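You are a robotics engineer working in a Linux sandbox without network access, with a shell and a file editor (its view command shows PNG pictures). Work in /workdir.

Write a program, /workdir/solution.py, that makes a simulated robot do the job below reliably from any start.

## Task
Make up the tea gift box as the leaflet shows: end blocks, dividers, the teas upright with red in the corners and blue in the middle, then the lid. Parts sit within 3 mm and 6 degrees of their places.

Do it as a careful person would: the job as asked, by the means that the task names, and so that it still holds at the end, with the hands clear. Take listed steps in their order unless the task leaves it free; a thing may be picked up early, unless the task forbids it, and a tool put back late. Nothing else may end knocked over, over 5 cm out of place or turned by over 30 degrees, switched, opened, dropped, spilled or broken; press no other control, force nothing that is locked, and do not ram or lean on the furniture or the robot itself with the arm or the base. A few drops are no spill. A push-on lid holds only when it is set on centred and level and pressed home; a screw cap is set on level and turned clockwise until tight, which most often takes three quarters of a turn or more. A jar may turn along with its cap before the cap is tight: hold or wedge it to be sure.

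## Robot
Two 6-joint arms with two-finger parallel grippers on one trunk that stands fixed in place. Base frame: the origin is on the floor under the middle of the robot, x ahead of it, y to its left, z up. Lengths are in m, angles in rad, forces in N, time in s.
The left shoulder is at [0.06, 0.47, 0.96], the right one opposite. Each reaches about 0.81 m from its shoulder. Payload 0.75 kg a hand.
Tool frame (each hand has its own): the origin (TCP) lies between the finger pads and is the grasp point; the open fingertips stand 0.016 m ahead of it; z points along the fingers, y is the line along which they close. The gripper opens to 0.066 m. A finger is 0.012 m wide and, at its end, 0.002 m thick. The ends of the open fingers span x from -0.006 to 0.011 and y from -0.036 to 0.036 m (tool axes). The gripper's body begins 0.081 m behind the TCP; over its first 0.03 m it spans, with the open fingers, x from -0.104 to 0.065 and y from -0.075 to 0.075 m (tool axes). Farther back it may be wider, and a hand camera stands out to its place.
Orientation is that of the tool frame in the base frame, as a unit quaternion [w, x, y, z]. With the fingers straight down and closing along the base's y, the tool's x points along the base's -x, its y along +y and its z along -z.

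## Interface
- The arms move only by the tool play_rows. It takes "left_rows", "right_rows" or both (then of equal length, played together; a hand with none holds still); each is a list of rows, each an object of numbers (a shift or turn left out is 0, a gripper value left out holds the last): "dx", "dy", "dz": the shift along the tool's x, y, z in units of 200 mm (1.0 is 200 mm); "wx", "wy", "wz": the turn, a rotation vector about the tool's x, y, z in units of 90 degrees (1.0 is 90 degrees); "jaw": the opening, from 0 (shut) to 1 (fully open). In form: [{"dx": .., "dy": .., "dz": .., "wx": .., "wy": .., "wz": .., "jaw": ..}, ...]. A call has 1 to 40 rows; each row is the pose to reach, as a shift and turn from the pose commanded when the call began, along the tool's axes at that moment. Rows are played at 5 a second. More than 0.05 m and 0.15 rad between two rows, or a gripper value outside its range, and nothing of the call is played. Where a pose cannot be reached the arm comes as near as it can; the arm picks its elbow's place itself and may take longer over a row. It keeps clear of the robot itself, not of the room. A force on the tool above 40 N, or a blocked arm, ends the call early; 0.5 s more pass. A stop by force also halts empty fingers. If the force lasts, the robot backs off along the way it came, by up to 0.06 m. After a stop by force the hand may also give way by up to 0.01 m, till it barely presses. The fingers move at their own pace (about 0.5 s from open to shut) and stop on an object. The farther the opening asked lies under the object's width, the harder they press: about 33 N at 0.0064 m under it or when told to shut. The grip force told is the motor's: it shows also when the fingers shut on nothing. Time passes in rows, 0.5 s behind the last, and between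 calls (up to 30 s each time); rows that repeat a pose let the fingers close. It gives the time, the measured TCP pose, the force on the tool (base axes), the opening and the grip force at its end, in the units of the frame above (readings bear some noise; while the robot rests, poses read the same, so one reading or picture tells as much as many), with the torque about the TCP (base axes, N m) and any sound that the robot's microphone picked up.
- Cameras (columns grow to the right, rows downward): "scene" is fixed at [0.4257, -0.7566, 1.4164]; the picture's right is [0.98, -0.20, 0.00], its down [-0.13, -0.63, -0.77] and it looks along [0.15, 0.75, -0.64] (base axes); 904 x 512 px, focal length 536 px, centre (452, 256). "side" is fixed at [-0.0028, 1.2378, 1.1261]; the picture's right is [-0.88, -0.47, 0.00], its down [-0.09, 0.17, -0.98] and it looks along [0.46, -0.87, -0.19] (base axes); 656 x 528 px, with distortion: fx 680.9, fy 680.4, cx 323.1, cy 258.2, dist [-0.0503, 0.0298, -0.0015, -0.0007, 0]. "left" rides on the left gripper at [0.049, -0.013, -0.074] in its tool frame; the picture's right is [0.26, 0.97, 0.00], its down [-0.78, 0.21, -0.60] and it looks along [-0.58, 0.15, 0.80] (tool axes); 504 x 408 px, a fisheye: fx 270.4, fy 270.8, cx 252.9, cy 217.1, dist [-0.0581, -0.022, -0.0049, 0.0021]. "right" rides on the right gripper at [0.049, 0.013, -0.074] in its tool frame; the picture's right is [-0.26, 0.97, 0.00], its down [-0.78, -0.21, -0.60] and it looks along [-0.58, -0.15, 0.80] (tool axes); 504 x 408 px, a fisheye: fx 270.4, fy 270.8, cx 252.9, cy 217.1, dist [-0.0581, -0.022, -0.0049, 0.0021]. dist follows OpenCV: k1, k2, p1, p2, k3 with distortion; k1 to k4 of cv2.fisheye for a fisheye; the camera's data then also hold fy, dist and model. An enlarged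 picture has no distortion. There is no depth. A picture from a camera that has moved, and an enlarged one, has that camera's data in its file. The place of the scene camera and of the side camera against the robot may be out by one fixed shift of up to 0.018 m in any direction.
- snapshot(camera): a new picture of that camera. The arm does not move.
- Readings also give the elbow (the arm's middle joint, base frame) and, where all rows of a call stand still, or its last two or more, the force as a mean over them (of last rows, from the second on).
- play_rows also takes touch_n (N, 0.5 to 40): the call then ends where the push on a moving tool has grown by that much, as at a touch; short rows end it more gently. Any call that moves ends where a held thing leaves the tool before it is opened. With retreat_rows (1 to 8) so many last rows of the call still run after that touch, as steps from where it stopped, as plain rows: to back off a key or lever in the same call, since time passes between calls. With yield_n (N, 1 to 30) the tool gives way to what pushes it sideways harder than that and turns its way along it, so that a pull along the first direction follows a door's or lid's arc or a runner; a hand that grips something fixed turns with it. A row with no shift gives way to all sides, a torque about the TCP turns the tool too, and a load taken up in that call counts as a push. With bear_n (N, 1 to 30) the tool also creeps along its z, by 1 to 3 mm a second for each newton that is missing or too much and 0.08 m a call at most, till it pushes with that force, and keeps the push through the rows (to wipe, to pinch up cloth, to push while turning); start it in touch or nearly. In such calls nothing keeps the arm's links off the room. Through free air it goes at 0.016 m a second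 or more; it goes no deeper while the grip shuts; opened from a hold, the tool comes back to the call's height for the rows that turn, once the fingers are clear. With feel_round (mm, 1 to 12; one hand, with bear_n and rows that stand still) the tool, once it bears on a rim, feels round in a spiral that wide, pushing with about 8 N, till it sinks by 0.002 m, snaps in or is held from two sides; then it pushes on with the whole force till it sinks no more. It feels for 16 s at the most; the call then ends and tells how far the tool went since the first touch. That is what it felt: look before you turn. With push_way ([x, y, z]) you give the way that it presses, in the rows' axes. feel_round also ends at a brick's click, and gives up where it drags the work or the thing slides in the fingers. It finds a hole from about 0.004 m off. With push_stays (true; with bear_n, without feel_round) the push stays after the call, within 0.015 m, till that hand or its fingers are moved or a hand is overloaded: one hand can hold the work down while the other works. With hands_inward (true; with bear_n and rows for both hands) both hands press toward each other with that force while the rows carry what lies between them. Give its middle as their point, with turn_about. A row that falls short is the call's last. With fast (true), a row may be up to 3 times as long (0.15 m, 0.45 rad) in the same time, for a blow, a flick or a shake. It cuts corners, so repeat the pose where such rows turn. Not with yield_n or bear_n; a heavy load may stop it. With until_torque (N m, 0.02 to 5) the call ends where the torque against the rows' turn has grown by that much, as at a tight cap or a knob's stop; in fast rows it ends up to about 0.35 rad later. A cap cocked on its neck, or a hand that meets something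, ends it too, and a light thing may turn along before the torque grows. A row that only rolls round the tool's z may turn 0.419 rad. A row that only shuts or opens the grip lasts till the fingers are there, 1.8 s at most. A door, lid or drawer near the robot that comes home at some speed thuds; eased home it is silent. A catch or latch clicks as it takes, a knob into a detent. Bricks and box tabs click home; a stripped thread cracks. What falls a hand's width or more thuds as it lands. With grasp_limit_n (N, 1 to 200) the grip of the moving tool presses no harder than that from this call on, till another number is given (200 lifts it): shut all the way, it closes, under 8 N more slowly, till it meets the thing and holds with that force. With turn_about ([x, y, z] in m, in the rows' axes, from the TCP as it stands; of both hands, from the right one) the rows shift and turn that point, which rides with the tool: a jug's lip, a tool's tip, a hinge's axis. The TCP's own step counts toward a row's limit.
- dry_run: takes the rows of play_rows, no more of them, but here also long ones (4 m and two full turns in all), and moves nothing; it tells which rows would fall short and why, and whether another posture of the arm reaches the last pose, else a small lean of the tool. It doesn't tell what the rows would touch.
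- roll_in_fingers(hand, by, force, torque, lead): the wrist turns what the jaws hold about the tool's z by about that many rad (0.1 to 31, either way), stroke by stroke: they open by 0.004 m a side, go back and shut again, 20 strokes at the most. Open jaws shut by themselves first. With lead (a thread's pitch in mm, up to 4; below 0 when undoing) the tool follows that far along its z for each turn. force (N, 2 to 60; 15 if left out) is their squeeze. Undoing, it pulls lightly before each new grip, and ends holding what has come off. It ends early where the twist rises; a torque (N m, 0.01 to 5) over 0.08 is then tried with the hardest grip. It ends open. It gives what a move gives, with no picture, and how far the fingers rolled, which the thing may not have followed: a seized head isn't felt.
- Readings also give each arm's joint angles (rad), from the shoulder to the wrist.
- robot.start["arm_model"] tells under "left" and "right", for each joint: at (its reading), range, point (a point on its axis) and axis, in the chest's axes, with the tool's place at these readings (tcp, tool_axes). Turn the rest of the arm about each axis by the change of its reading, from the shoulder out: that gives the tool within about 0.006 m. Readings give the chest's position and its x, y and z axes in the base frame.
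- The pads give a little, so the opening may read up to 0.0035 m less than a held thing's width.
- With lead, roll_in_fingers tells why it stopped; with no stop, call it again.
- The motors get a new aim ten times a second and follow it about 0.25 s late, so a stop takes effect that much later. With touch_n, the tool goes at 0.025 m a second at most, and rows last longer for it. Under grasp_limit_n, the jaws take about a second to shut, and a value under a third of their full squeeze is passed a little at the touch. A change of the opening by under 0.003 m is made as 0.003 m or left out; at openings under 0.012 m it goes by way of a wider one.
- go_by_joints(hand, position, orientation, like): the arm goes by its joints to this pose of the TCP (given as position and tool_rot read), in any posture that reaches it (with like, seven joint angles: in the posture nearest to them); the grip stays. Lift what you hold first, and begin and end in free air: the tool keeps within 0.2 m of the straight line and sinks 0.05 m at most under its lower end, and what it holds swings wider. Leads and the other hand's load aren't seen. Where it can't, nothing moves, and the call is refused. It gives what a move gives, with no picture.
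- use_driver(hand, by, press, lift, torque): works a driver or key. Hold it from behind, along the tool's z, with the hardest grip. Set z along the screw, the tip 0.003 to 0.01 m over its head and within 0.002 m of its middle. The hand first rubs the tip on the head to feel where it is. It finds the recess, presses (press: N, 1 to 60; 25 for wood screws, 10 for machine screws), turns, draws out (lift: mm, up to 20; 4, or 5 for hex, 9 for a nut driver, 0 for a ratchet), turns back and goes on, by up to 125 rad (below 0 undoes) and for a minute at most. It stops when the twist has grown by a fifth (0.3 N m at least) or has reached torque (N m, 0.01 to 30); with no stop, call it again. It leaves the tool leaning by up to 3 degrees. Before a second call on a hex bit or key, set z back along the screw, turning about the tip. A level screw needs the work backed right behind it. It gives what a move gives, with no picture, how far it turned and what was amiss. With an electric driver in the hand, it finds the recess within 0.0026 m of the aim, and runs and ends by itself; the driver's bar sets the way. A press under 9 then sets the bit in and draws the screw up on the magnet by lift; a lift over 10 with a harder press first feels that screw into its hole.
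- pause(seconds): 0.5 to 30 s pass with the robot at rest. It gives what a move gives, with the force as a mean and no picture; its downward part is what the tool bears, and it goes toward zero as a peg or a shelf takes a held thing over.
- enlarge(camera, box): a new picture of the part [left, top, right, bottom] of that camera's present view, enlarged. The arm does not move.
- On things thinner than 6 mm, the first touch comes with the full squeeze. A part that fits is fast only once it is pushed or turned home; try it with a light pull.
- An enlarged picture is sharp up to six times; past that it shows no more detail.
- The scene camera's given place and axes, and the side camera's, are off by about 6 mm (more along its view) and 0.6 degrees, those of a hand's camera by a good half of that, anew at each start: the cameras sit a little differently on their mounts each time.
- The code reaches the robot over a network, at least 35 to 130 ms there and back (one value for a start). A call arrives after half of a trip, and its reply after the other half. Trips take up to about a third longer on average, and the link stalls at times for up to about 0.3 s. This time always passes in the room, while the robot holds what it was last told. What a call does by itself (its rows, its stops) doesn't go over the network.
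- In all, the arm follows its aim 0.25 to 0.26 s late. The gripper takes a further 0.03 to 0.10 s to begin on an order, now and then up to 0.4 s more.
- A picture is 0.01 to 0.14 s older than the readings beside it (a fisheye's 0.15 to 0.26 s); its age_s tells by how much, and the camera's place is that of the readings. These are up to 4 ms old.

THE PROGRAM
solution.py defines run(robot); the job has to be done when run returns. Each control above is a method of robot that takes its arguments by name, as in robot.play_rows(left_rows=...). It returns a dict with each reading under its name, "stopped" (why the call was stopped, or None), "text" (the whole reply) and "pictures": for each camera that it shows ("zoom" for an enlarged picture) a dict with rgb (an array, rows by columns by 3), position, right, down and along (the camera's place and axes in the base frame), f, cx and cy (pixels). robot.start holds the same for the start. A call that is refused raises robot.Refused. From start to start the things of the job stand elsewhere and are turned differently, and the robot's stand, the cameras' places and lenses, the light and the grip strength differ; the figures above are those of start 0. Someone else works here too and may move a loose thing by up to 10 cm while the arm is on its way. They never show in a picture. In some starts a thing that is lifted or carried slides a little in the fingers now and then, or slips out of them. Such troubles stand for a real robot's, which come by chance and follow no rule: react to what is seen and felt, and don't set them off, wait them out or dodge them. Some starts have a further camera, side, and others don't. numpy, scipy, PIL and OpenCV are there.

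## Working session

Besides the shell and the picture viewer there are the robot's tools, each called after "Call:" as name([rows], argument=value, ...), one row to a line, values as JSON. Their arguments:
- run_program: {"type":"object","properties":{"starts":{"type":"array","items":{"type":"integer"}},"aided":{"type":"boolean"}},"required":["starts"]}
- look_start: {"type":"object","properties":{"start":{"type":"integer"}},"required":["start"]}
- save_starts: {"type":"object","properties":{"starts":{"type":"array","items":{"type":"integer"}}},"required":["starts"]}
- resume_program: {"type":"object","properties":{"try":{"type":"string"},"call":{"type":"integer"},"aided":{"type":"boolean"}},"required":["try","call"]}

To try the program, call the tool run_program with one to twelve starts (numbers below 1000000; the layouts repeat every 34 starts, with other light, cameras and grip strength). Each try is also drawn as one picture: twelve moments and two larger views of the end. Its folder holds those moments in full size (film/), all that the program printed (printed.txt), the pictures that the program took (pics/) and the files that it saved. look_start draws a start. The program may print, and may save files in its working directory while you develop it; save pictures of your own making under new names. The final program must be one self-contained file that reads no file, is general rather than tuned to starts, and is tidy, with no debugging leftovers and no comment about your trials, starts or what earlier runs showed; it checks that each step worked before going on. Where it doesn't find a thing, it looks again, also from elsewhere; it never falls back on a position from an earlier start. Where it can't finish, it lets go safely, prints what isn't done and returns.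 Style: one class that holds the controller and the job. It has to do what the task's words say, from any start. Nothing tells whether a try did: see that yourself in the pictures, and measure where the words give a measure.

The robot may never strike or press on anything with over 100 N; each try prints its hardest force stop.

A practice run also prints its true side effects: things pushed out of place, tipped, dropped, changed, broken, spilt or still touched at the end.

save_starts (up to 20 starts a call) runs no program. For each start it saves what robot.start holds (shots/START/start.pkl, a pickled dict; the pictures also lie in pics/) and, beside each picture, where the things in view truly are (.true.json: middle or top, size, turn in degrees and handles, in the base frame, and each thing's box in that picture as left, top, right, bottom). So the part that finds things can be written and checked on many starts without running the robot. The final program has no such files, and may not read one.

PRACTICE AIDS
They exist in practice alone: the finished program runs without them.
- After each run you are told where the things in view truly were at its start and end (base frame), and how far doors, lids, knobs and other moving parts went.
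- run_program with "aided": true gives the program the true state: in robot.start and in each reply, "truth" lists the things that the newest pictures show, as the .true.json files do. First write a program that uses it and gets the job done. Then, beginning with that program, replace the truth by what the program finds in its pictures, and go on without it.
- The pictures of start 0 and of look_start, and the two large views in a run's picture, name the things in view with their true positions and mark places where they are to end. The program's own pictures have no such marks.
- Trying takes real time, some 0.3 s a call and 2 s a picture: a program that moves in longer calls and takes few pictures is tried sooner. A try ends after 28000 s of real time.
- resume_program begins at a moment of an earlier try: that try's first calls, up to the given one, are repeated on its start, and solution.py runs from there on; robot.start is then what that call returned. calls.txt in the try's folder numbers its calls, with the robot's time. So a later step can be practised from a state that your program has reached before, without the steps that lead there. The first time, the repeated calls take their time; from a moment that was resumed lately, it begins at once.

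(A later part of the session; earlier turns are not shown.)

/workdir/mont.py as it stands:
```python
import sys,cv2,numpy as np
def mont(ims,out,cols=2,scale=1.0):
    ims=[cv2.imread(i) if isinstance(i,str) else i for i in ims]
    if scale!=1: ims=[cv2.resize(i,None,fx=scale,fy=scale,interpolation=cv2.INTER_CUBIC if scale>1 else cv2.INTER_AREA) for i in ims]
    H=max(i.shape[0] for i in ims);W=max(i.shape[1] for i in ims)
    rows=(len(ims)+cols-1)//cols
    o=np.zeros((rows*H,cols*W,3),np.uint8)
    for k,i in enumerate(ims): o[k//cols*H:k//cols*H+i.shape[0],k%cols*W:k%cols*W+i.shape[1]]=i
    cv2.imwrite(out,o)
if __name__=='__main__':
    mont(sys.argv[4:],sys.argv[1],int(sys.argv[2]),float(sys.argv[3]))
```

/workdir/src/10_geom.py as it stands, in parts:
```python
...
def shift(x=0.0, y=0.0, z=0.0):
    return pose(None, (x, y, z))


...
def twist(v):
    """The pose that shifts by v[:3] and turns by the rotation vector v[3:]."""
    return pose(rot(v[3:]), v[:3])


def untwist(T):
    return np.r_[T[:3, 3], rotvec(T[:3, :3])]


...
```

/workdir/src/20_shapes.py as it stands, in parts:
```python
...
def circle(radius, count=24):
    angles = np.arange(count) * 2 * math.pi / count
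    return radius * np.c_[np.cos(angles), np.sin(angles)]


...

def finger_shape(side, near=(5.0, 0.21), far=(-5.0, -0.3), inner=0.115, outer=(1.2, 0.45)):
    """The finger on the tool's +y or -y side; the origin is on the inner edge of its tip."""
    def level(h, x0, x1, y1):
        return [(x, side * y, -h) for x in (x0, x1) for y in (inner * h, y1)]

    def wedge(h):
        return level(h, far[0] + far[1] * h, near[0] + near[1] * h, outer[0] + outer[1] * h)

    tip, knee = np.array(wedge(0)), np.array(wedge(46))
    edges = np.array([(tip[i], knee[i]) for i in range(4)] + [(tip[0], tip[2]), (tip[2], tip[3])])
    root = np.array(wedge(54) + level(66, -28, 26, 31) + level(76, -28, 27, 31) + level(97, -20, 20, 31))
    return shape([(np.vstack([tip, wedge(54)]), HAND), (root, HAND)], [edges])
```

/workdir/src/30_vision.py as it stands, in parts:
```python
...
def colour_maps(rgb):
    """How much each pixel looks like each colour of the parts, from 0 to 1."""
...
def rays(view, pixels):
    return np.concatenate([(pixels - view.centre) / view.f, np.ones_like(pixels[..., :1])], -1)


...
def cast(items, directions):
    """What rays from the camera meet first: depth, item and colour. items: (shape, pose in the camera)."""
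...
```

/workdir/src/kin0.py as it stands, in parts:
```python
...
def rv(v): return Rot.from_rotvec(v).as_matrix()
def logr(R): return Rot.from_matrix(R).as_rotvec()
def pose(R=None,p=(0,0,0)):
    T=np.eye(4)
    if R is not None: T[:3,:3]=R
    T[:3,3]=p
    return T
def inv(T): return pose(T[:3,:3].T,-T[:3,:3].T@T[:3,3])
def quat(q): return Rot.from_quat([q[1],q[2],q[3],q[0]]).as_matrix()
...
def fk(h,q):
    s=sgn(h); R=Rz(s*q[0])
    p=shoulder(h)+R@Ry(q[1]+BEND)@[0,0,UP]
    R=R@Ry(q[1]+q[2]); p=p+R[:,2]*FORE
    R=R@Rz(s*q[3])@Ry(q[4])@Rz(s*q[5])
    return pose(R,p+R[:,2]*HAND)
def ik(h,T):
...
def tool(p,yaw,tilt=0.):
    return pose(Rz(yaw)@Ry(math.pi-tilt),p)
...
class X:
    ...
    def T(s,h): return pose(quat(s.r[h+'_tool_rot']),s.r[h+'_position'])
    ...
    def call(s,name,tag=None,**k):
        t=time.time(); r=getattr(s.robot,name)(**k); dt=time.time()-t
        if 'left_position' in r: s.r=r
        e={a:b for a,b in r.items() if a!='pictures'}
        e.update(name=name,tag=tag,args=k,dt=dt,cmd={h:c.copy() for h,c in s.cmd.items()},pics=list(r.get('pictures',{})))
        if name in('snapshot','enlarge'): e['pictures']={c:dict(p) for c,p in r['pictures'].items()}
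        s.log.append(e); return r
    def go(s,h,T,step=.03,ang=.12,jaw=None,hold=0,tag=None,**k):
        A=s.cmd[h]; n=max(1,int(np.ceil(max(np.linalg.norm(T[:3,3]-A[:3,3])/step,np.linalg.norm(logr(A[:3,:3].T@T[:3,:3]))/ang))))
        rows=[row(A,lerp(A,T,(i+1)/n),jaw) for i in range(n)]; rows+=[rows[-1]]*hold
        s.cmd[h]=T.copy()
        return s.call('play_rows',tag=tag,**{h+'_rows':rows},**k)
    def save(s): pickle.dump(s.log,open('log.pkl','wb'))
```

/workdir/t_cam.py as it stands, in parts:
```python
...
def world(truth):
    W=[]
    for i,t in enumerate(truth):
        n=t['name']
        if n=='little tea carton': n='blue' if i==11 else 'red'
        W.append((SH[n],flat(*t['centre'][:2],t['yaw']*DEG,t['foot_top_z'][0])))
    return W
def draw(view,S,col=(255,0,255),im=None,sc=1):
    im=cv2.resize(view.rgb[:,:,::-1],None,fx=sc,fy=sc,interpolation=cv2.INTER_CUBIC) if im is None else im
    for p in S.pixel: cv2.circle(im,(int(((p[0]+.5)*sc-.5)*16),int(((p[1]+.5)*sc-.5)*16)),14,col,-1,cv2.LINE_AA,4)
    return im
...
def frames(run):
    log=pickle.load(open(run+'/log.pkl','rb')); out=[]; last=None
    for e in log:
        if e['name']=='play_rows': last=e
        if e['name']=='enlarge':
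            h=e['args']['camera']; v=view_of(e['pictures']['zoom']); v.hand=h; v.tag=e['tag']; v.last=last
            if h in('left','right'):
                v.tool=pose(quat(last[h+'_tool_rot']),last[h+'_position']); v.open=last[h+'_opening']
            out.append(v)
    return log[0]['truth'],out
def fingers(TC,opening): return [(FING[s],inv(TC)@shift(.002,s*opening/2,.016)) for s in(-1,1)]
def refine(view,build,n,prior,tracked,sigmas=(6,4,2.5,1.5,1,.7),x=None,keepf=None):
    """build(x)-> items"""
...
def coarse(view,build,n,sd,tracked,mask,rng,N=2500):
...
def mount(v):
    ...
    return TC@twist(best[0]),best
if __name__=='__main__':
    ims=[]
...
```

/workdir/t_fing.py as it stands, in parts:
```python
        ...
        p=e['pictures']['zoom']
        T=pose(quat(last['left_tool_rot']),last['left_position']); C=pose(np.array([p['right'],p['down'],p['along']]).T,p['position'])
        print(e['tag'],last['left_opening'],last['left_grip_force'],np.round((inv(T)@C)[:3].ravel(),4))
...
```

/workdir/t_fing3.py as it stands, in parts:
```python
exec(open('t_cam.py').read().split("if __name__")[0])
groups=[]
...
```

View /workdir/v/a.png

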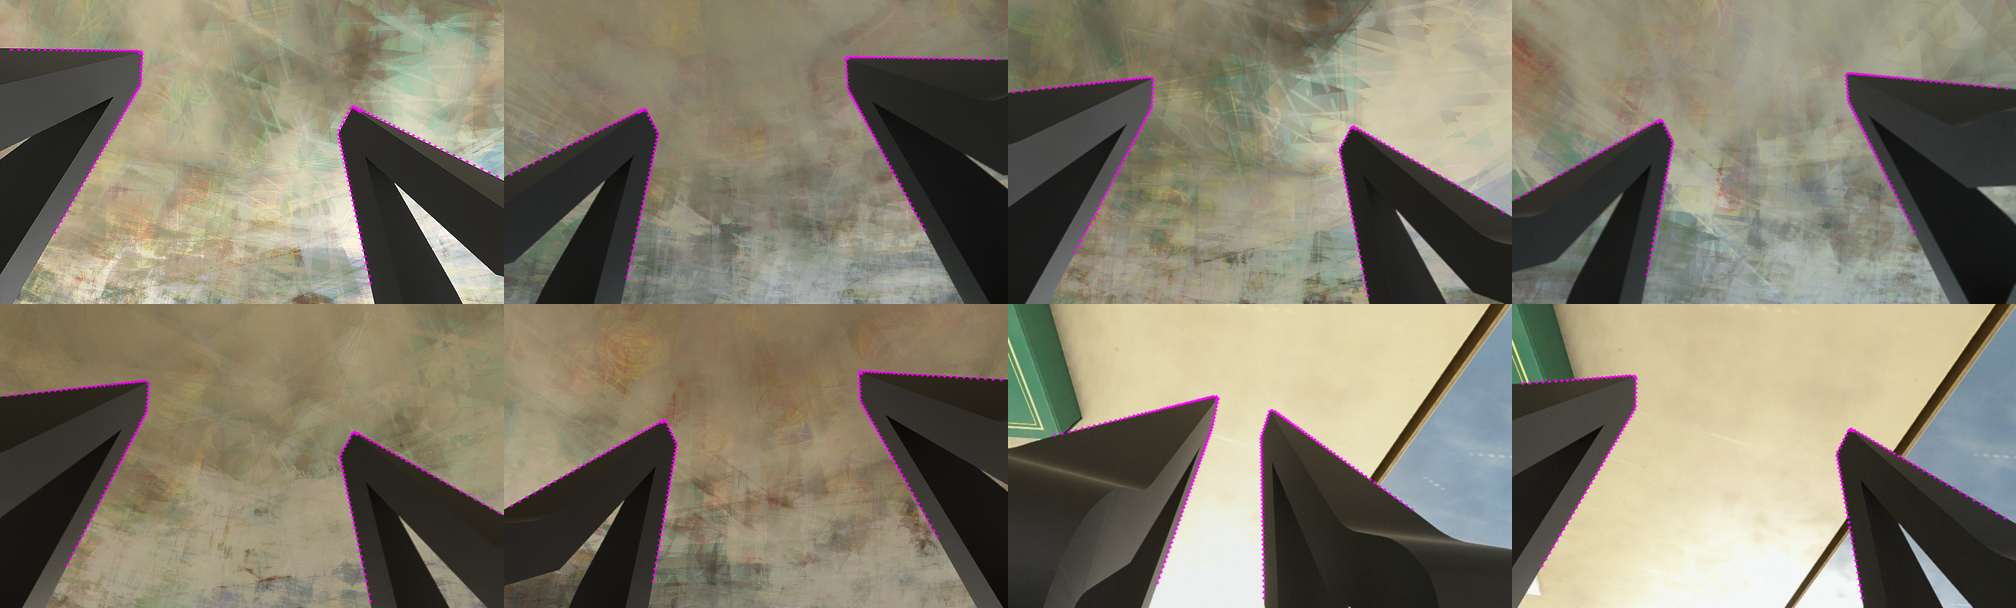

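```bash
cd /workdir; sed -i 's/near=(5.0, 0.21), far=(-5.0, -0.3), inner=0.115, outer=(1.2, 0.45)/near=(5.1, 0.194), far=(-5.1, -0.357), inner=0.098, outer=(1.25, 0.452)/' src/20_shapes.py; sed -i 's/shift(.002,s/shift(.004,s/' t_cam.py; cat > t_cam2.py <<'E'
exec(open('t_cam.py').read().split("if __name__")[0])
run=sys.argv[1]; truth,F=frames(run); W=world(truth); rng=np.random.default_rng(0); out=[]; ims=[]
for h in('left','right'):
    G=[v for v in F if v.hand==h]
    m=Bag(**vars(G[0])); m.rgb=np.median([g.rgb for g in G],0).astype(np.uint8); m.maps=colour_maps(m.rgb)
    TG=np.mean([inv(g.tool)@g.given for g in G],0); m.tool=m.given@inv(TG); TC,_=mount(m)
    fg=fingers(TC,.066); uu=np.dstack(np.meshgrid(np.arange(0,504,2),np.arange(0,504,2))).reshape(-1,2).astype(float)
    mask=cv2.erode(cv2.resize((cast(fg,rays(m,uu))[1]<0).reshape(252,252).astype(np.float32),(504,504)),np.ones((7,7)))
    for v in G:
        t0=time.time(); read=v.given@inv(TG); piv=shift(0,0,-.08)
        def build(x):
            C=inv(read@piv@twist(x)@inv(piv)@TC); return [(s,C@T) for s,T in W]+fg
        tr=[i for i,(s,T) in enumerate(build(np.zeros(6))[:len(W)]) if T[2,3]>.02 and np.linalg.norm(T[:3,3])<.45]
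        if not tr: continue
        sd=np.array([.008]*3+[3.5*DEG]*3); best=None
        for k in range(2):
            x=coarse(v,build,6,sd,tr,mask,rng)
            r=refine(v,build,6,np.diag(1/sd**2),tr,x=x,sigmas=(4,3,2,1.3,1))
            if best is None or r[2]>best[2]: best=r
        x,S,sc,H=best; true=read@piv@twist(x)@inv(piv); q=sc/max(1,len(S.owner))
        out.append(dict(h=h,read=read,true=true,q=q,H=H,n=len(S.owner),TC=TC,TG=TG,last=v.last))
        print(h,len(out)-1,'q=%.2f n=%d'%(q,len(S.owner)),untwist(inv(read)@true)/[MM,MM,MM,DEG,DEG,DEG],'sd',np.sqrt(np.diag(np.linalg.inv(H)))/[MM,MM,MM,DEG,DEG,DEG],'%.1f'%(time.time()-t0))
        im=draw(v,S); cv2.putText(im,'%d %.2f'%(len(out)-1,q),(5,20),0,.7,(0,0,255),2); ims.append(im)
pickle.dump(out,open(run+'/true.pkl','wb'))
mont(ims[:8]+ims[26:30],'v/a.png',4,1)
E
export OMP_NUM_THREADS=1 OPENBLAS_NUM_THREADS=1; python3 t_cam2.py runs/005_start0
```

```text
left 0 q=0.63 n=542 [0.53 0.69 0.22 0.87 0.69 1.97] sd [0.2  0.25 0.18 0.05 0.05 0.03] 1.0
left 1 q=0.59 n=467 [-1.21  0.86  0.43  1.03  1.24  2.39] sd [0.26 0.35 0.18 0.06 0.05 0.03] 0.9
left 2 q=0.63 n=354 [-2.46  2.32 -0.44  1.18  0.87  1.88] sd [0.25 0.66 0.25 0.11 0.06 0.05] 1.0
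left 3 q=0.44 n=572 [-2.62  3.93  0.67 -0.12  1.31  1.56] sd [0.34 0.32 0.14 0.06 0.07 0.03] 1.0
left 4 q=0.58 n=515 [-1.53  4.43  0.64 -0.    1.11  1.7 ] sd [0.27 0.27 0.13 0.07 0.06 0.04] 0.9
left 5 q=0.41 n=576 [-2.81  5.01 -0.68  1.1   1.29  1.64] sd [0.36 0.45 0.22 0.08 0.08 0.04] 0.8
left 6 q=0.78 n=168 [-4.23 -0.82 -8.47  1.66  0.92  1.56] sd [0.64 1.24 1.02 0.17 0.13 0.11] 0.7
left 7 q=0.86 n=161 [ 1.17  5.46 -9.44 -0.31  1.46  2.15] sd [1.16 1.26 1.59 0.21 0.2  0.09] 0.5
left 8 q=0.21 n=485 [-8.59 10.6  -8.59  3.91  5.21  2.16] sd [0.28 0.43 0.16 0.12 0.09 0.03] 0.9
left 9 q=0.62 n=523 [0.67 1.7  0.48 1.01 1.16 1.82] sd [0.2  0.29 0.12 0.05 0.04 0.03] 0.9
left 10 q=0.46 n=178 [15.4  -2.99 -6.42 -1.6  -4.22  2.05] sd [0.64 1.74 0.5  0.38 0.14 0.05] 0.6
left 11 q=0.33 n=423 [-5.66 15.2  -8.7   2.52  3.1   3.66] sd [0.65 0.69 0.52 0.12 0.16 0.05] 0.7
left 12 q=0.37 n=523 [-11.09  11.18  -4.55   1.88   3.47   2.8 ] sd [0.66 0.49 0.39 0.1  0.16 0.03] 0.6
left 13 q=0.38 n=624 [ 0.91  0.44  0.71 -0.33  0.37  1.94] sd [0.24 0.42 0.13 0.11 0.07 0.03] 0.8
left 14 q=0.34 n=479 [ 2.24 15.01 -0.34  3.81 -0.11  1.83] sd [0.88 0.6  0.36 0.12 0.21 0.06] 0.5
left 15 q=0.33 n=590 [-3.87 -0.97 -1.86 -1.35  2.4   1.53] sd [0.25 0.62 0.18 0.14 0.07 0.03] 0.8
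left 16 q=0.62 n=362 [-1.13  1.47 -0.9   1.3   1.02  1.86] sd [0.22 0.57 0.23 0.1  0.06 0.05] 0.9
left 17 q=0.27 n=502 [-6.28 13.69 -5.36  4.73  3.32  1.56] sd [0.3  0.44 0.28 0.08 0.08 0.05] 0.9
left 18 q=0.39 n=589 [-0.4   1.58  1.79 -0.4   1.16  2.12] sd [0.22 0.41 0.12 0.1  0.06 0.03] 0.7
left 19 q=0.61 n=503 [0.96 1.61 0.24 0.82 0.96 1.93] sd [0.26 0.39 0.16 0.07 0.05 0.03] 0.9
left 20 q=0.59 n=356 [-4.12  5.67 -5.06  0.64  2.06  2.19] sd [0.58 0.56 0.51 0.08 0.14 0.05] 1.0
left 21 q=0.56 n=528 [-0.46  1.91 -1.33  0.61  1.25  1.79] sd [0.27 0.35 0.16 0.07 0.06 0.03] 1.1
left 22 q=0.82 n=91 [-1.64 -0.32 -0.66 -0.26  1.9   2.61] sd [2.16 2.24 2.03 0.43 0.49 0.15] 0.5
left 23 q=0.67 n=269 [ 1.35  3.17 -1.2   1.12  0.81  2.03] sd [0.49 0.59 0.51 0.09 0.13 0.06] 0.8
left 24 q=0.24 n=390 [-19.49  19.17  -0.16   7.91   9.57   1.16] sd [0.77 0.82 0.63 0.18 0.21 0.06] 0.5
left 25 q=0.39 n=319 [-2.53 -1.4   0.54 -0.69  1.91  2.04] sd [0.25 0.59 0.22 0.14 0.07 0.05] 0.6
right 26 q=0.58 n=399 [-3.87  4.69  0.4   6.57 -1.96 -1.28] sd [0.23 0.22 0.17 0.07 0.07 0.02] 0.8
right 27 q=0.59 n=418 [-4.95 19.4  -4.    1.73 -4.43 -2.48] sd [0.27 0.23 0.12 0.05 0.06 0.03] 0.9
right 28 q=0.63 n=340 [-3.65 20.17 -6.35 -0.49 -4.93 -3.21] sd [0.35 0.31 0.15 0.06 0.07 0.03] 0.7
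right 29 q=0.58 n=201 [-3.43  8.75  6.85  3.45  2.18 -3.6 ] sd [0.42 0.38 0.19 0.1  0.11 0.07] 0.7
right 30 q=0.59 n=372 [-6.59 15.76 -0.23  2.84 -2.86 -3.33] sd [0.23 0.19 0.18 0.05 0.06 0.04] 1.0
right 31 q=0.63 n=276 [-9.71 11.99  1.01  4.16 -4.01 -2.22] sd [0.53 0.49 0.39 0.1  0.1  0.05] 0.5
right 32 q=0.63 n=321 [-2.83 15.16 -6.83  0.03 -5.91 -2.64] sd [0.39 0.39 0.15 0.07 0.08 0.04] 0.7
right 33 q=0.54 n=338 [-3.74  4.56  1.74  7.37  0.2   1.28] sd [0.39 0.4  0.15 0.09 0.09 0.03] 0.7
right 34 q=0.63 n=333 [-3.82 16.96 -7.91  0.27 -5.46 -2.25] sd [0.5  0.37 0.2  0.07 0.11 0.03] 0.7
right 35 q=0.51 n=429 [-4.27 13.   -0.97  3.15 -4.27 -2.57] sd [0.18 0.22 0.16 0.06 0.05 0.03] 1.0
right 36 q=0.56 n=445 [-6.3   3.64  6.34  5.47  2.31 -1.28] sd [0.26 0.27 0.2  0.06 0.05 0.04] 0.9
right 37 q=0.61 n=375 [-4.31 14.29 -4.2   2.22 -4.29 -2.99] sd [0.53 0.37 0.18 0.07 0.11 0.03] 0.7
right 38 q=0.62 n=292 [-7.41  6.94  1.75  4.33 -1.08 -3.46] sd [0.4  0.35 0.23 0.07 0.08 0.04] 0.7
right 39 q=0.53 n=170 [ 0.41  6.3  -4.07  1.28 -6.74  1.35] sd [0.59 0.49 0.26 0.13 0.15 0.06] 0.6
right 40 q=0.61 n=311 [-2.52 19.77 -5.17 -0.04 -3.74 -3.78] sd [0.18 0.23 0.14 0.07 0.05 0.04] 0.8
right 41 q=0.59 n=305 [-4.49 -2.93  4.92  3.24  7.17  1.31] sd [0.5  0.58 0.25 0.12 0.11 0.03] 0.6
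right 42 q=0.57 n=468 [-3.95 14.13 -7.32  2.37 -6.    0.18] sd [0.32 0.27 0.15 0.05 0.06 0.02] 0.9
right 43 q=0.64 n=219 [-3.57  6.75 -3.09  3.23 -5.9  -1.07] sd [0.39 0.55 0.29 0.14 0.1  0.04] 0.6
right 44 q=0.56 n=347 [-4.8   0.85  0.53  6.16  1.68 -1.68] sd [0.31 0.3  0.25 0.07 0.07 0.03] 0.7
right 45 q=0.60 n=258 [-5.95 15.83 -1.65  1.99 -4.65 -2.66] sd [0.47 0.57 0.33 0.12 0.09 0.05] 0.6
right 46 q=0.61 n=261 [-5.43  8.45 -1.9   3.9  -2.48 -3.25] sd [0.31 0.39 0.33 0.1  0.08 0.05] 0.8
right 47 q=0.58 n=398 [-3.85  6.    3.18  5.99  1.7  -1.37] sd [0.18 0.2  0.13 0.07 0.05 0.03] 0.9
right 48 q=0.61 n=327 [-5.94 12.35  2.01  5.77 -5.02  2.21] sd [0.46 0.7  0.32 0.12 0.08 0.06] 0.9
right 49 q=0.64 n=478 [-6.35  5.27 -0.86  6.24 -3.59 -0.4 ] sd [0.31 0.37 0.18 0.08 0.07 0.02] 0.8
right 50 q=0.66 n=290 [-4.7  14.6  -1.57  2.   -5.56 -1.59] sd [0.45 0.34 0.29 0.07 0.09 0.04] 0.9
right 51 q=0.60 n=257 [-5.41 -1.27 -1.25  6.78  1.59 -1.13] sd [0.58 0.56 0.43 0.12 0.12 0.05] 0.5
```

View /workdir/v/a.png

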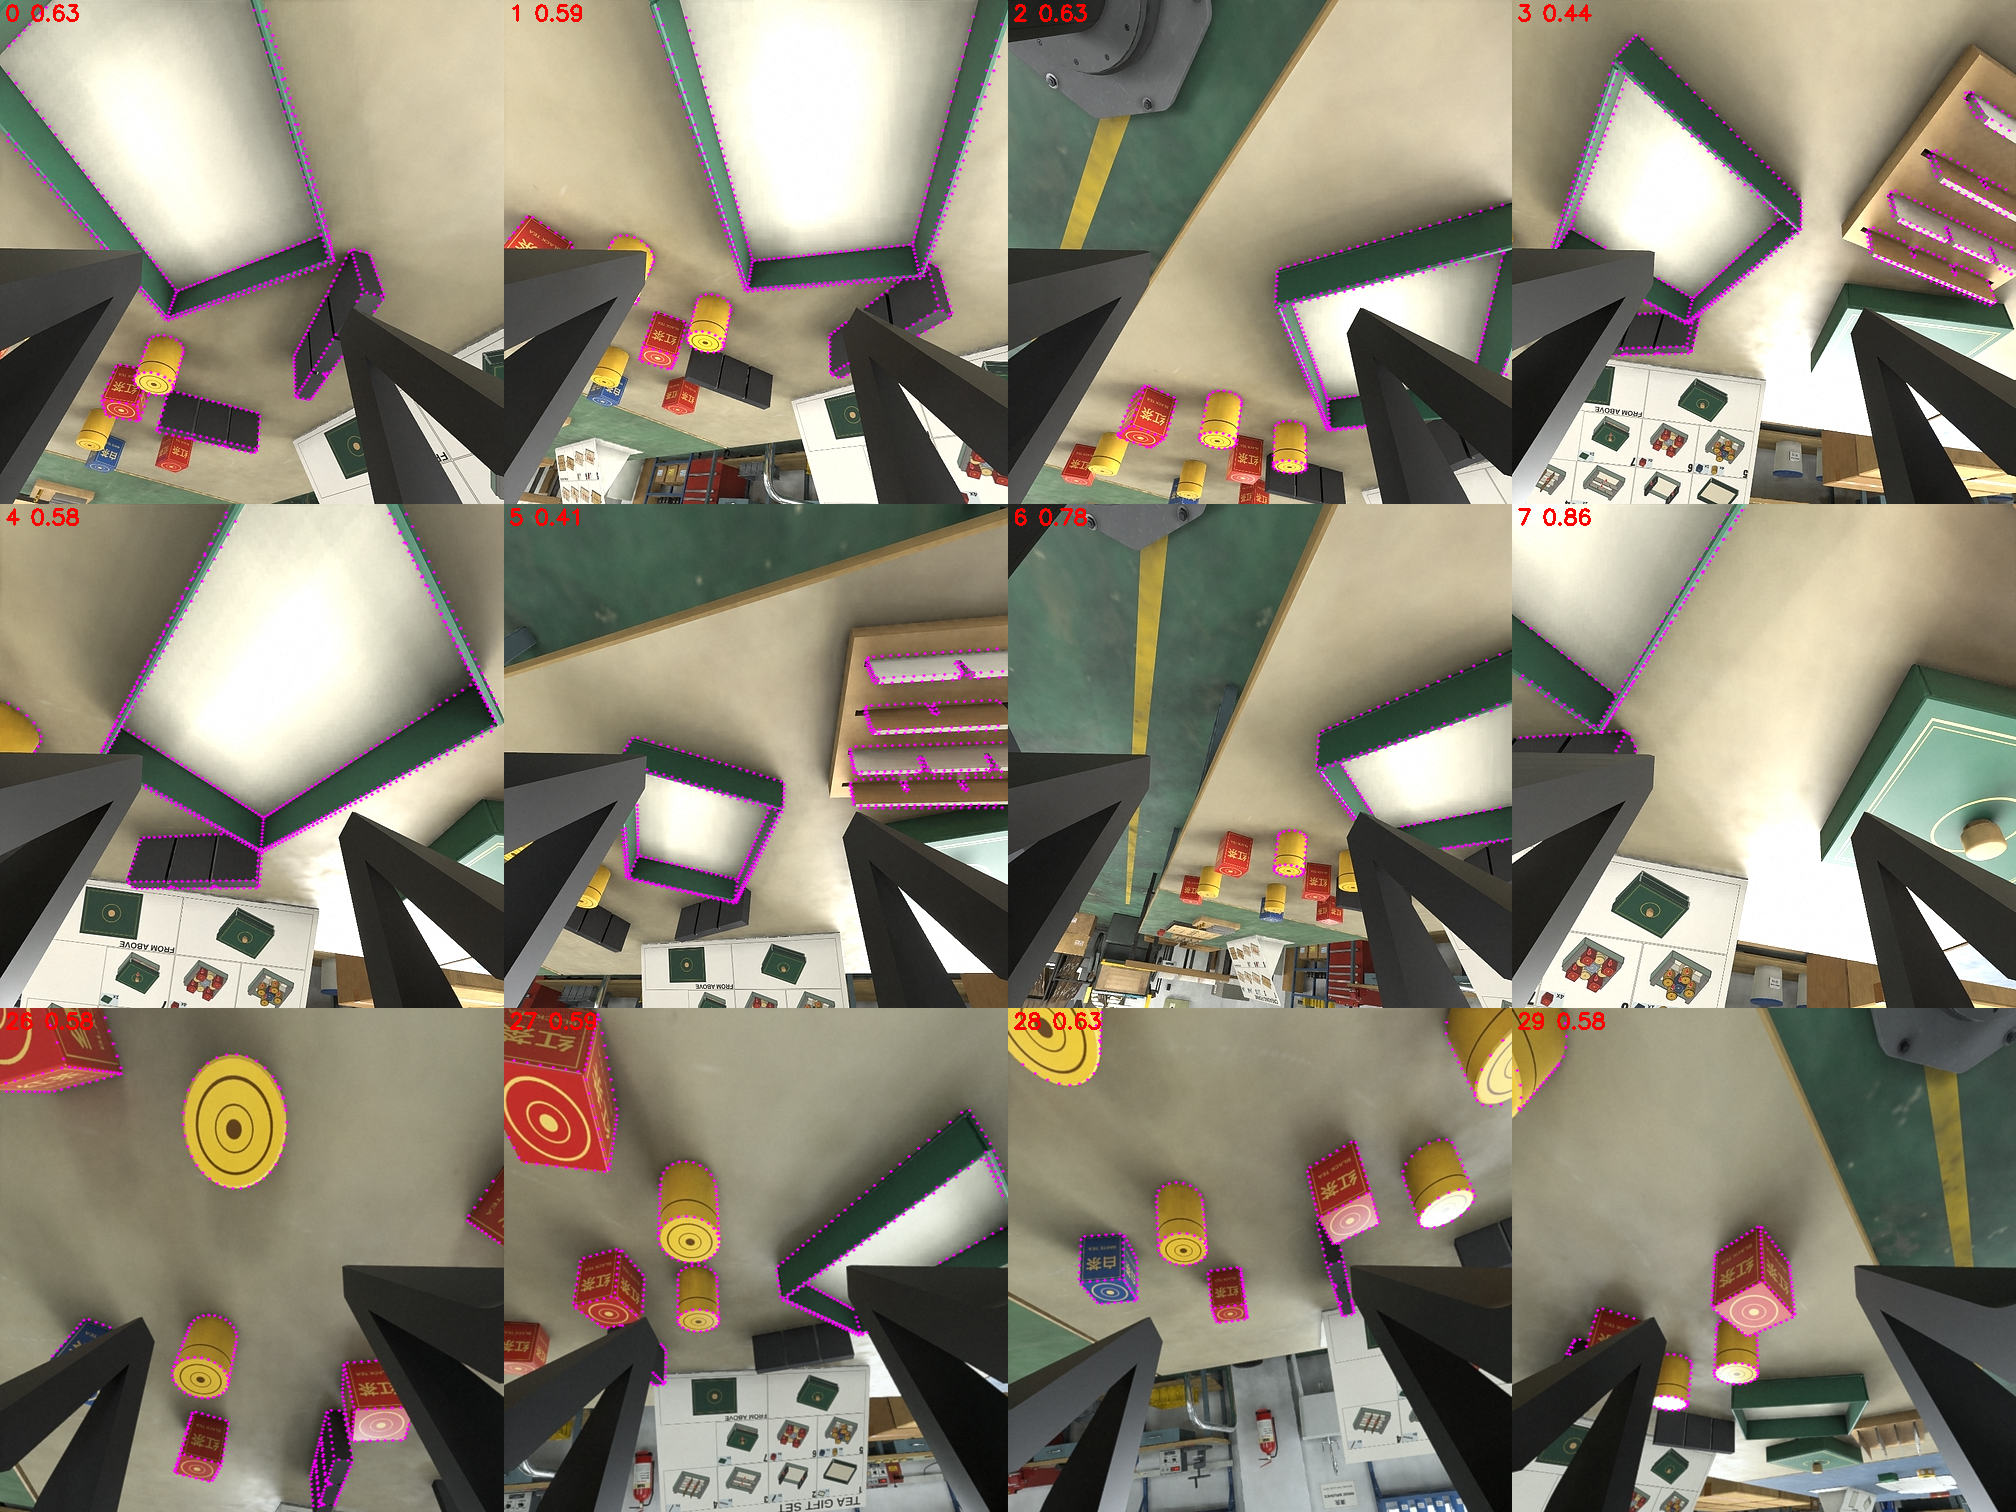

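```bash
cd /workdir; export OMP_NUM_THREADS=1 OPENBLAS_NUM_THREADS=1; (python3 t_cam2.py runs/005_start3 >/dev/null &  python3 t_cam2.py runs/005_start13 > /dev/null; wait); cat > t_dq.py <<'E'
exec(open('src/kin0.py').read())
import sys
from scipy.optimize import least_squares
np.set_printoptions(precision=2,suppress=True,linewidth=200)
for run in sys.argv[1:]:
  O=pickle.load(open(run+'/true.pkl','rb'))
  for h in('left','right'):
    G=[o for o in O if o['h']==h and o['q']>.5 and o['n']>200]
    print(run,h,len(G))
    if run.endswith('start0') and h=='right':
      for o in G:
        a,b=ik(h,o['read']),ik(h,o['true'])
        if b is not None: print(np.degrees(a),np.degrees(b-a))
    def model(p,o):
        q=ik(h,o['read']); return pose(rv(p[9:12]),p[6:9])@fk(h,q+p[:6])@pose(rv(p[15:18]),p[12:15])
    def res(p):
        r=[]
        for o in G:
            D=inv(model(p,o))@o['true']; r+=list(D[:3,3]/.001)+list(logr(D[:3,:3])/.004)
        return np.r_[r,p[:6]/.1,p[6:]/.003]
    s=least_squares(res,np.zeros(18),loss='soft_l1'); r=s.fun[:-18].reshape(-1,6)
    print('off',np.degrees(s.x[:6]),'base',s.x[6:9]*1e3,np.degrees(s.x[9:12]),'tool',s.x[12:15]*1e3,np.degrees(s.x[15:]),'rms',r.std(0)*[1,1,1,.23,.23,.23])
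E
python3 t_dq.py runs/005_start0 runs/005_start3 runs/005_start13
```

```text
runs/005_start0 left 10
off [ 0.3   0.33 -0.67  0.14  1.23 -1.79] base [-0.89  1.2   1.82] [-0.15  0.25  0.03] tool [-1.97  1.19 -0.68] [0.15 0.29 0.  ] rms [1.09 0.85 1.32 0.28 0.27 0.2 ]
runs/005_start0 right 25
[25.93 24.39 92.38  0.41 60.57 -0.86] [ 3.54 -0.28  0.86 -7.98 -2.08  6.34]
[ 54.08  25.43  87.67 -19.83  45.75  44.51] [ 3.33  1.08 -1.46 -7.51 -0.16  5.58]
[ 39.64   8.1  111.61 -32.95  38.88  61.19] [ 3.63  0.4   0.01 -8.49 -0.99  6.58]
[ 32.82   9.19 118.66  26.2   33.47 -53.31] [ 4.1   0.21  0.17 -9.41 -2.74  8.03]
[45.72 21.53 96.62 -8.3  36.57 17.14] [ 3.37  0.61 -0.61 -8.62 -1.05  6.64]
[ 50.54   3.76 109.88  -7.71  50.58  23.87] [ 4.11  1.35 -1.06 -8.73 -1.13  7.33]
[ 34.49   9.02 105.52 -23.65  49.82  59.84] [ 3.58 -0.01  0.49 -8.19 -1.58  6.06]
[ 20.07  50.    35.13   3.84  85.21 -19.24] [ 3.08 -1.87  3.96 -7.74 -4.02  5.23]
[ 36.62  23.77  88.21 -24.51  51.53  57.5 ] [ 3.05  0.27 -0.29 -7.14 -1.16  4.9 ]
[40.55 23.08 96.66 -8.42 46.63 29.82] [ 3.41  0.43 -0.14 -8.1  -1.52  6.38]
[ 43.58  32.95  71.49  11.82  59.55 -36.91] [ 3.14  0.53 -0.47 -7.87 -1.63  5.78]
[ 30.82  18.    96.17 -13.42  44.19  31.46] [ 3.31 -0.08  0.38 -7.99 -1.68  5.84]
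[ 32.54  -8.42 130.63   4.81  37.19 -10.37] [  4.7    0.46  -0.29 -10.    -1.69   8.98]
[ 32.38   7.8  125.31 -27.05  29.19  54.58] [ 4.    0.22 -0.34 -8.19 -0.4   6.96]
[ 31.23  32.01  65.08   7.24  81.89 -81.63] [ 3.52 -0.39  1.24 -7.9  -2.81  6.09]
[ 48.59  49.24  38.43 -18.9   72.98  46.1 ] [ 2.87  1.35 -2.15 -7.21 -0.38  4.51]
[ 23.77  13.51 102.14  -2.81  62.25  43.8 ] [ 3.55 -0.02 -0.11 -7.58 -1.19  6.05]
[ 21.68   6.07 109.89   5.72  56.74 -30.65] [ 3.92 -0.07  0.07 -8.2  -1.43  6.79]
[ 50.22   2.05 117.18 -15.58  43.87  42.32] [ 4.13  1.02 -0.71 -8.55 -0.88  7.43]
[ 30.04  -4.06 133.21  -2.62  37.87  10.33] [ 4.67 -0.01 -0.11 -8.99 -0.85  8.4 ]
[ 21.86  41.03  66.62   9.28  58.75 -32.49] [ 3.12 -0.56  1.31 -8.06 -2.5   5.92]
[58.71 44.93 45.31 -1.19 87.93 28.26] [ 3.47  2.4  -3.64 -7.68  0.23  5.84]
[33.06 19.62 88.28 -0.72 68.71 14.62] [ 3.56  0.35 -0.34 -7.86 -1.26  6.08]
[ 54.7   16.86  96.79 -12.8   54.72  48.53] [ 3.43  1.03 -0.86 -7.74 -1.14  6.24]
[ 26.    -7.27 121.     3.15  61.13 -27.82] [ 4.79  0.04 -0.24 -8.42 -1.02  7.77]
off [ 1.93  0.52 -0.34 -7.02 -1.94  4.23] base [-3.07  0.83 -2.56] [-0.38 -0.3  -0.06] tool [-0.5   0.44  0.57] [0.06 0.17 0.  ] rms [0.75 0.82 0.81 0.19 0.17 0.15]
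runs/005_start3 left 7
off [ 0.97  0.7  -0.76 -3.11  1.9  -1.32] base [0.82 0.72 1.47] [ 0.13  0.01 -0.02] tool [-1.69  1.89 -0.73] [0.01 0.11 0.  ] rms [0.43 0.71 1.07 0.39 0.34 0.14]
runs/005_start3 right 12
off [ 2.19  0.2   0.11 -7.41  0.37 -2.45] base [ 3.42 -0.31 -2.77] [-0.36 -0.22  0.07] tool [-1.23  0.01  0.22] [ 0.09  0.01 -0.  ] rms [0.83 0.51 0.58 0.16 0.2  0.12]
runs/005_start13 left 4
off [-0.2   0.19  0.16  0.69 -1.5   0.7 ] base [-3.21 -0.08  3.34] [ 0.03 -0.06  0.06] tool [-1.56 -0.15 -0.41] [ 0.21  0.05 -0.  ] rms [0.63 0.35 0.55 0.17 0.17 0.02]
runs/005_start13 right 18
off [ 0.74  0.04 -0.13 -1.87  1.16  3.43] base [ 0.94 -1.69  1.08] [-0.02  0.21  0.02] tool [-1.08  1.84 -0.08] [0.26 0.12 0.  ] rms [0.5  0.67 0.52 0.21 0.17 0.14]
```

```bash
cd /workdir; cat src/kin0.py > solution.py; cat >> solution.py <<'E'
def run(robot):
    x=X(robot); h='left'
    x.go('right',tool([.25,-.6,1.05],-.3),step=.045)
    for T in (tool([.42,.02,.88],-.3,.25),tool([.42,.3,.88],-1.2,0)):
        x.go(h,T); q=ik(h,T)
        sc=np.array([.6,1.4,1,1,1,1])
        seq=list(np.arange(0,.03,.001))+list(np.arange(.03,-.01,-.001))+list(np.arange(-.01,.04,.003))+list(np.arange(.04,-.02,-.003))+[.03,.03,.03,-.03,-.03,-.03,.0]
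        for d in seq:
            x.go(h,fk(h,q+d*sc*[1,1,-1,1,1,1]),tag='st')
    x.save()
E
```

```text
(no output)
```

Call:
run_program(starts=[1,2])

```text
start 1: the program ran to its end; ended at 187 s after 231 calls; force stops 0; side effects: none; picture: runs/008_start1/film.png
truly, at the start (base frame, m): tea gift box middle [0.503, 0.043, 0.76], turned 119.0 degrees; grooved end block middle [0.538, -0.121, 0.768], turned -81.0 degrees; grooved end block middle [0.564, -0.184, 0.768], turned -98.0 degrees; long divider middle [0.321, 0.311, 0.768], turned -73.0 degrees; cross divider middle [0.352, 0.321, 0.768], turned -73.0 degrees; long divider middle [0.382, 0.33, 0.768], turned -73.0 degrees; cross divider middle [0.413, 0.339, 0.768], turned -73.0 degrees; little tea carton middle [0.513, -0.252, 0.766], turned -113.0 degrees; tea tube middle [0.367, -0.333, 0.766], turned 167.0 degrees; little tea carton middle [0.506, -0.327, 0.766], turned -176.0 degrees; tea tube middle [0.339, -0.199, 0.766], turned 131.0 degrees; little tea carton middle [0.332, -0.473, 0.766], turned 179.0 degrees; tea tube middle [0.357, -0.112, 0.766], turned -155.0 degrees; little tea carton middle [0.351, 0.12, 0.766], turned -176.0 degrees; tea tube middle [0.599, -0.248, 0.766], turned -46.0 degrees; little tea carton middle [0.29, 0.027, 0.766], turned -143.0 degrees
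truly, at the end (base frame, m): tea gift box middle [0.503, 0.043, 0.76], turned 119.0 degrees; grooved end block middle [0.538, -0.121, 0.768], turned -81.0 degrees; grooved end block middle [0.564, -0.184, 0.768], turned -98.0 degrees; long divider middle [0.321, 0.311, 0.768], turned -73.0 degrees; cross divider middle [0.352, 0.321, 0.768], turned -73.0 degrees; long divider middle [0.382, 0.33, 0.768], turned -73.0 degrees; cross divider middle [0.413, 0.339, 0.768], turned -73.0 degrees; little tea carton middle [0.513, -0.252, 0.766], turned -113.0 degrees; tea tube middle [0.367, -0.333, 0.766], turned 167.0 degrees; little tea carton middle [0.506, -0.327, 0.766], turned -176.0 degrees; tea tube middle [0.339, -0.199, 0.766], turned 131.0 degrees; little tea carton middle [0.332, -0.473, 0.766], turned 179.0 degrees; tea tube middle [0.357, -0.112, 0.766], turned -155.0 degrees; little tea carton middle [0.351, 0.12, 0.766], turned -176.0 degrees; tea tube middle [0.599, -0.248, 0.766], turned -46.0 degrees; little tea carton middle [0.29, 0.027, 0.766], turned -143.0 degrees

start 2: the program ran to its end; ended at 184 s after 231 calls; force stops 0; side effects: none; picture: runs/008_start2/film.png
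truly, at the start (base frame, m): tea gift box middle [0.568, 0.108, 0.76], turned -50.0 degrees; grooved end block middle [0.485, -0.111, 0.768], turned 94.0 degrees; grooved end block middle [0.504, -0.386, 0.768], turned 97.0 degrees; long divider middle [0.351, 0.328, 0.768], turned -78.0 degrees; cross divider middle [0.382, 0.335, 0.768], turned -78.0 degrees; long divider middle [0.413, 0.341, 0.768], turned -78.0 degrees; cross divider middle [0.445, 0.348, 0.768], turned -78.0 degrees; little tea carton middle [0.464, -0.199, 0.766], turned -21.0 degrees; tea tube middle [0.36, -0.012, 0.766], turned 82.0 degrees; little tea carton middle [0.302, -0.213, 0.766], turned 157.0 degrees; tea tube middle [0.324, -0.307, 0.766], turned 84.0 degrees; little tea carton middle [0.766, -0.303, 0.766], turned -47.0 degrees; tea tube middle [0.373, -0.104, 0.766], turned -27.0 degrees; little tea carton middle [0.503, -0.454, 0.766], turned -13.0 degrees; tea tube middle [0.444, -0.309, 0.766], turned -18.0 degrees; little tea carton middle [0.642, -0.327, 0.766], turned -62.0 degrees
truly, at the end (base frame, m): tea gift box middle [0.568, 0.108, 0.76], turned -50.0 degrees; grooved end block middle [0.485, -0.111, 0.768], turned 94.0 degrees; grooved end block middle [0.504, -0.386, 0.768], turned 97.0 degrees; long divider middle [0.351, 0.328, 0.768], turned -78.0 degrees; cross divider middle [0.382, 0.335, 0.768], turned -78.0 degrees; long divider middle [0.413, 0.341, 0.768], turned -78.0 degrees; cross divider middle [0.445, 0.348, 0.768], turned -78.0 degrees; little tea carton middle [0.464, -0.199, 0.766], turned -21.0 degrees; tea tube middle [0.36, -0.012, 0.766], turned 82.0 degrees; little tea carton middle [0.302, -0.213, 0.766], turned 157.0 degrees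; tea tube middle [0.324, -0.307, 0.766], turned 84.0 degrees; little tea carton middle [0.766, -0.303, 0.766], turned -47.0 degrees; tea tube middle [0.373, -0.104, 0.766], turned -27.0 degrees; little tea carton middle [0.503, -0.454, 0.766], turned -13.0 degrees; tea tube middle [0.444, -0.309, 0.766], turned -18.0 degrees; little tea carton middle [0.642, -0.327, 0.766], turned -62.0 degrees
```

```bash
cd /workdir; cat > plot.py <<'E'
import cv2,numpy as np
def plot(series,W=900,H=220,title='',yr=None):
    im=np.full((H,W,3),255,np.uint8); al=np.concatenate([np.asarray(s,float) for s in series]); lo,hi=(al.min(),al.max()) if yr is None else yr
    cols=[(200,0,0),(0,0,220),(0,150,0),(150,0,150),(0,140,200),(90,90,90)]
    st=10**np.floor(np.log10(max(hi-lo,1e-9))); st=st/2 if (hi-lo)/st<4 else st
    for g in np.arange(np.ceil(lo/st)*st,hi,st):
        y=int(H-10-(g-lo)/(hi-lo)*(H-20)); cv2.line(im,(0,y),(W,y),(225,225,225)); cv2.putText(im,'%g'%round(g,6),(0,y),0,.35,(0,0,0))
    for s,c in zip(series,cols):
        p=np.c_[30+np.arange(len(s))*(W-35)/max(1,len(s)-1),H-10-(np.asarray(s)-lo)/(hi-lo)*(H-20)].astype(np.int32); cv2.polylines(im,[p],False,c,1,cv2.LINE_AA)
        for k in p: cv2.circle(im,tuple(int(a) for a in k),1,c,-1)
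    cv2.putText(im,title,(60,14),0,.5,(0,0,0)); return im
E
cat > t_fr.py <<'E'
exec(open('src/kin0.py').read())
import glob
from plot import plot; from mont import mont
ims=[[],[]]
for k,run in enumerate(sorted(glob.glob('runs/008_*'))):
    L=[e for e in pickle.load(open(run+'/log.pkl','rb')) if e['tag']=='st']
    C=np.array([ik('left',e['cmd']['left']) for e in L]); Q=np.array([ik('left',pose(quat(e['left_tool_rot']),e['left_position'])) for e in L])
    n=len(L)//2; C0=np.repeat(C[[0,n]],n,0)
    for j in range(6): ims[k].append(plot([(C-C0)[:,j]*1e3,(Q-C0)[:,j]*1e3,(Q-C)[:,j]*1e3],title=f'{run} j{j}'))
mont([i for p in zip(*ims) for i in p],'v/a.png',2)
E
python3 t_fr.py
```

```text
(no output)
```

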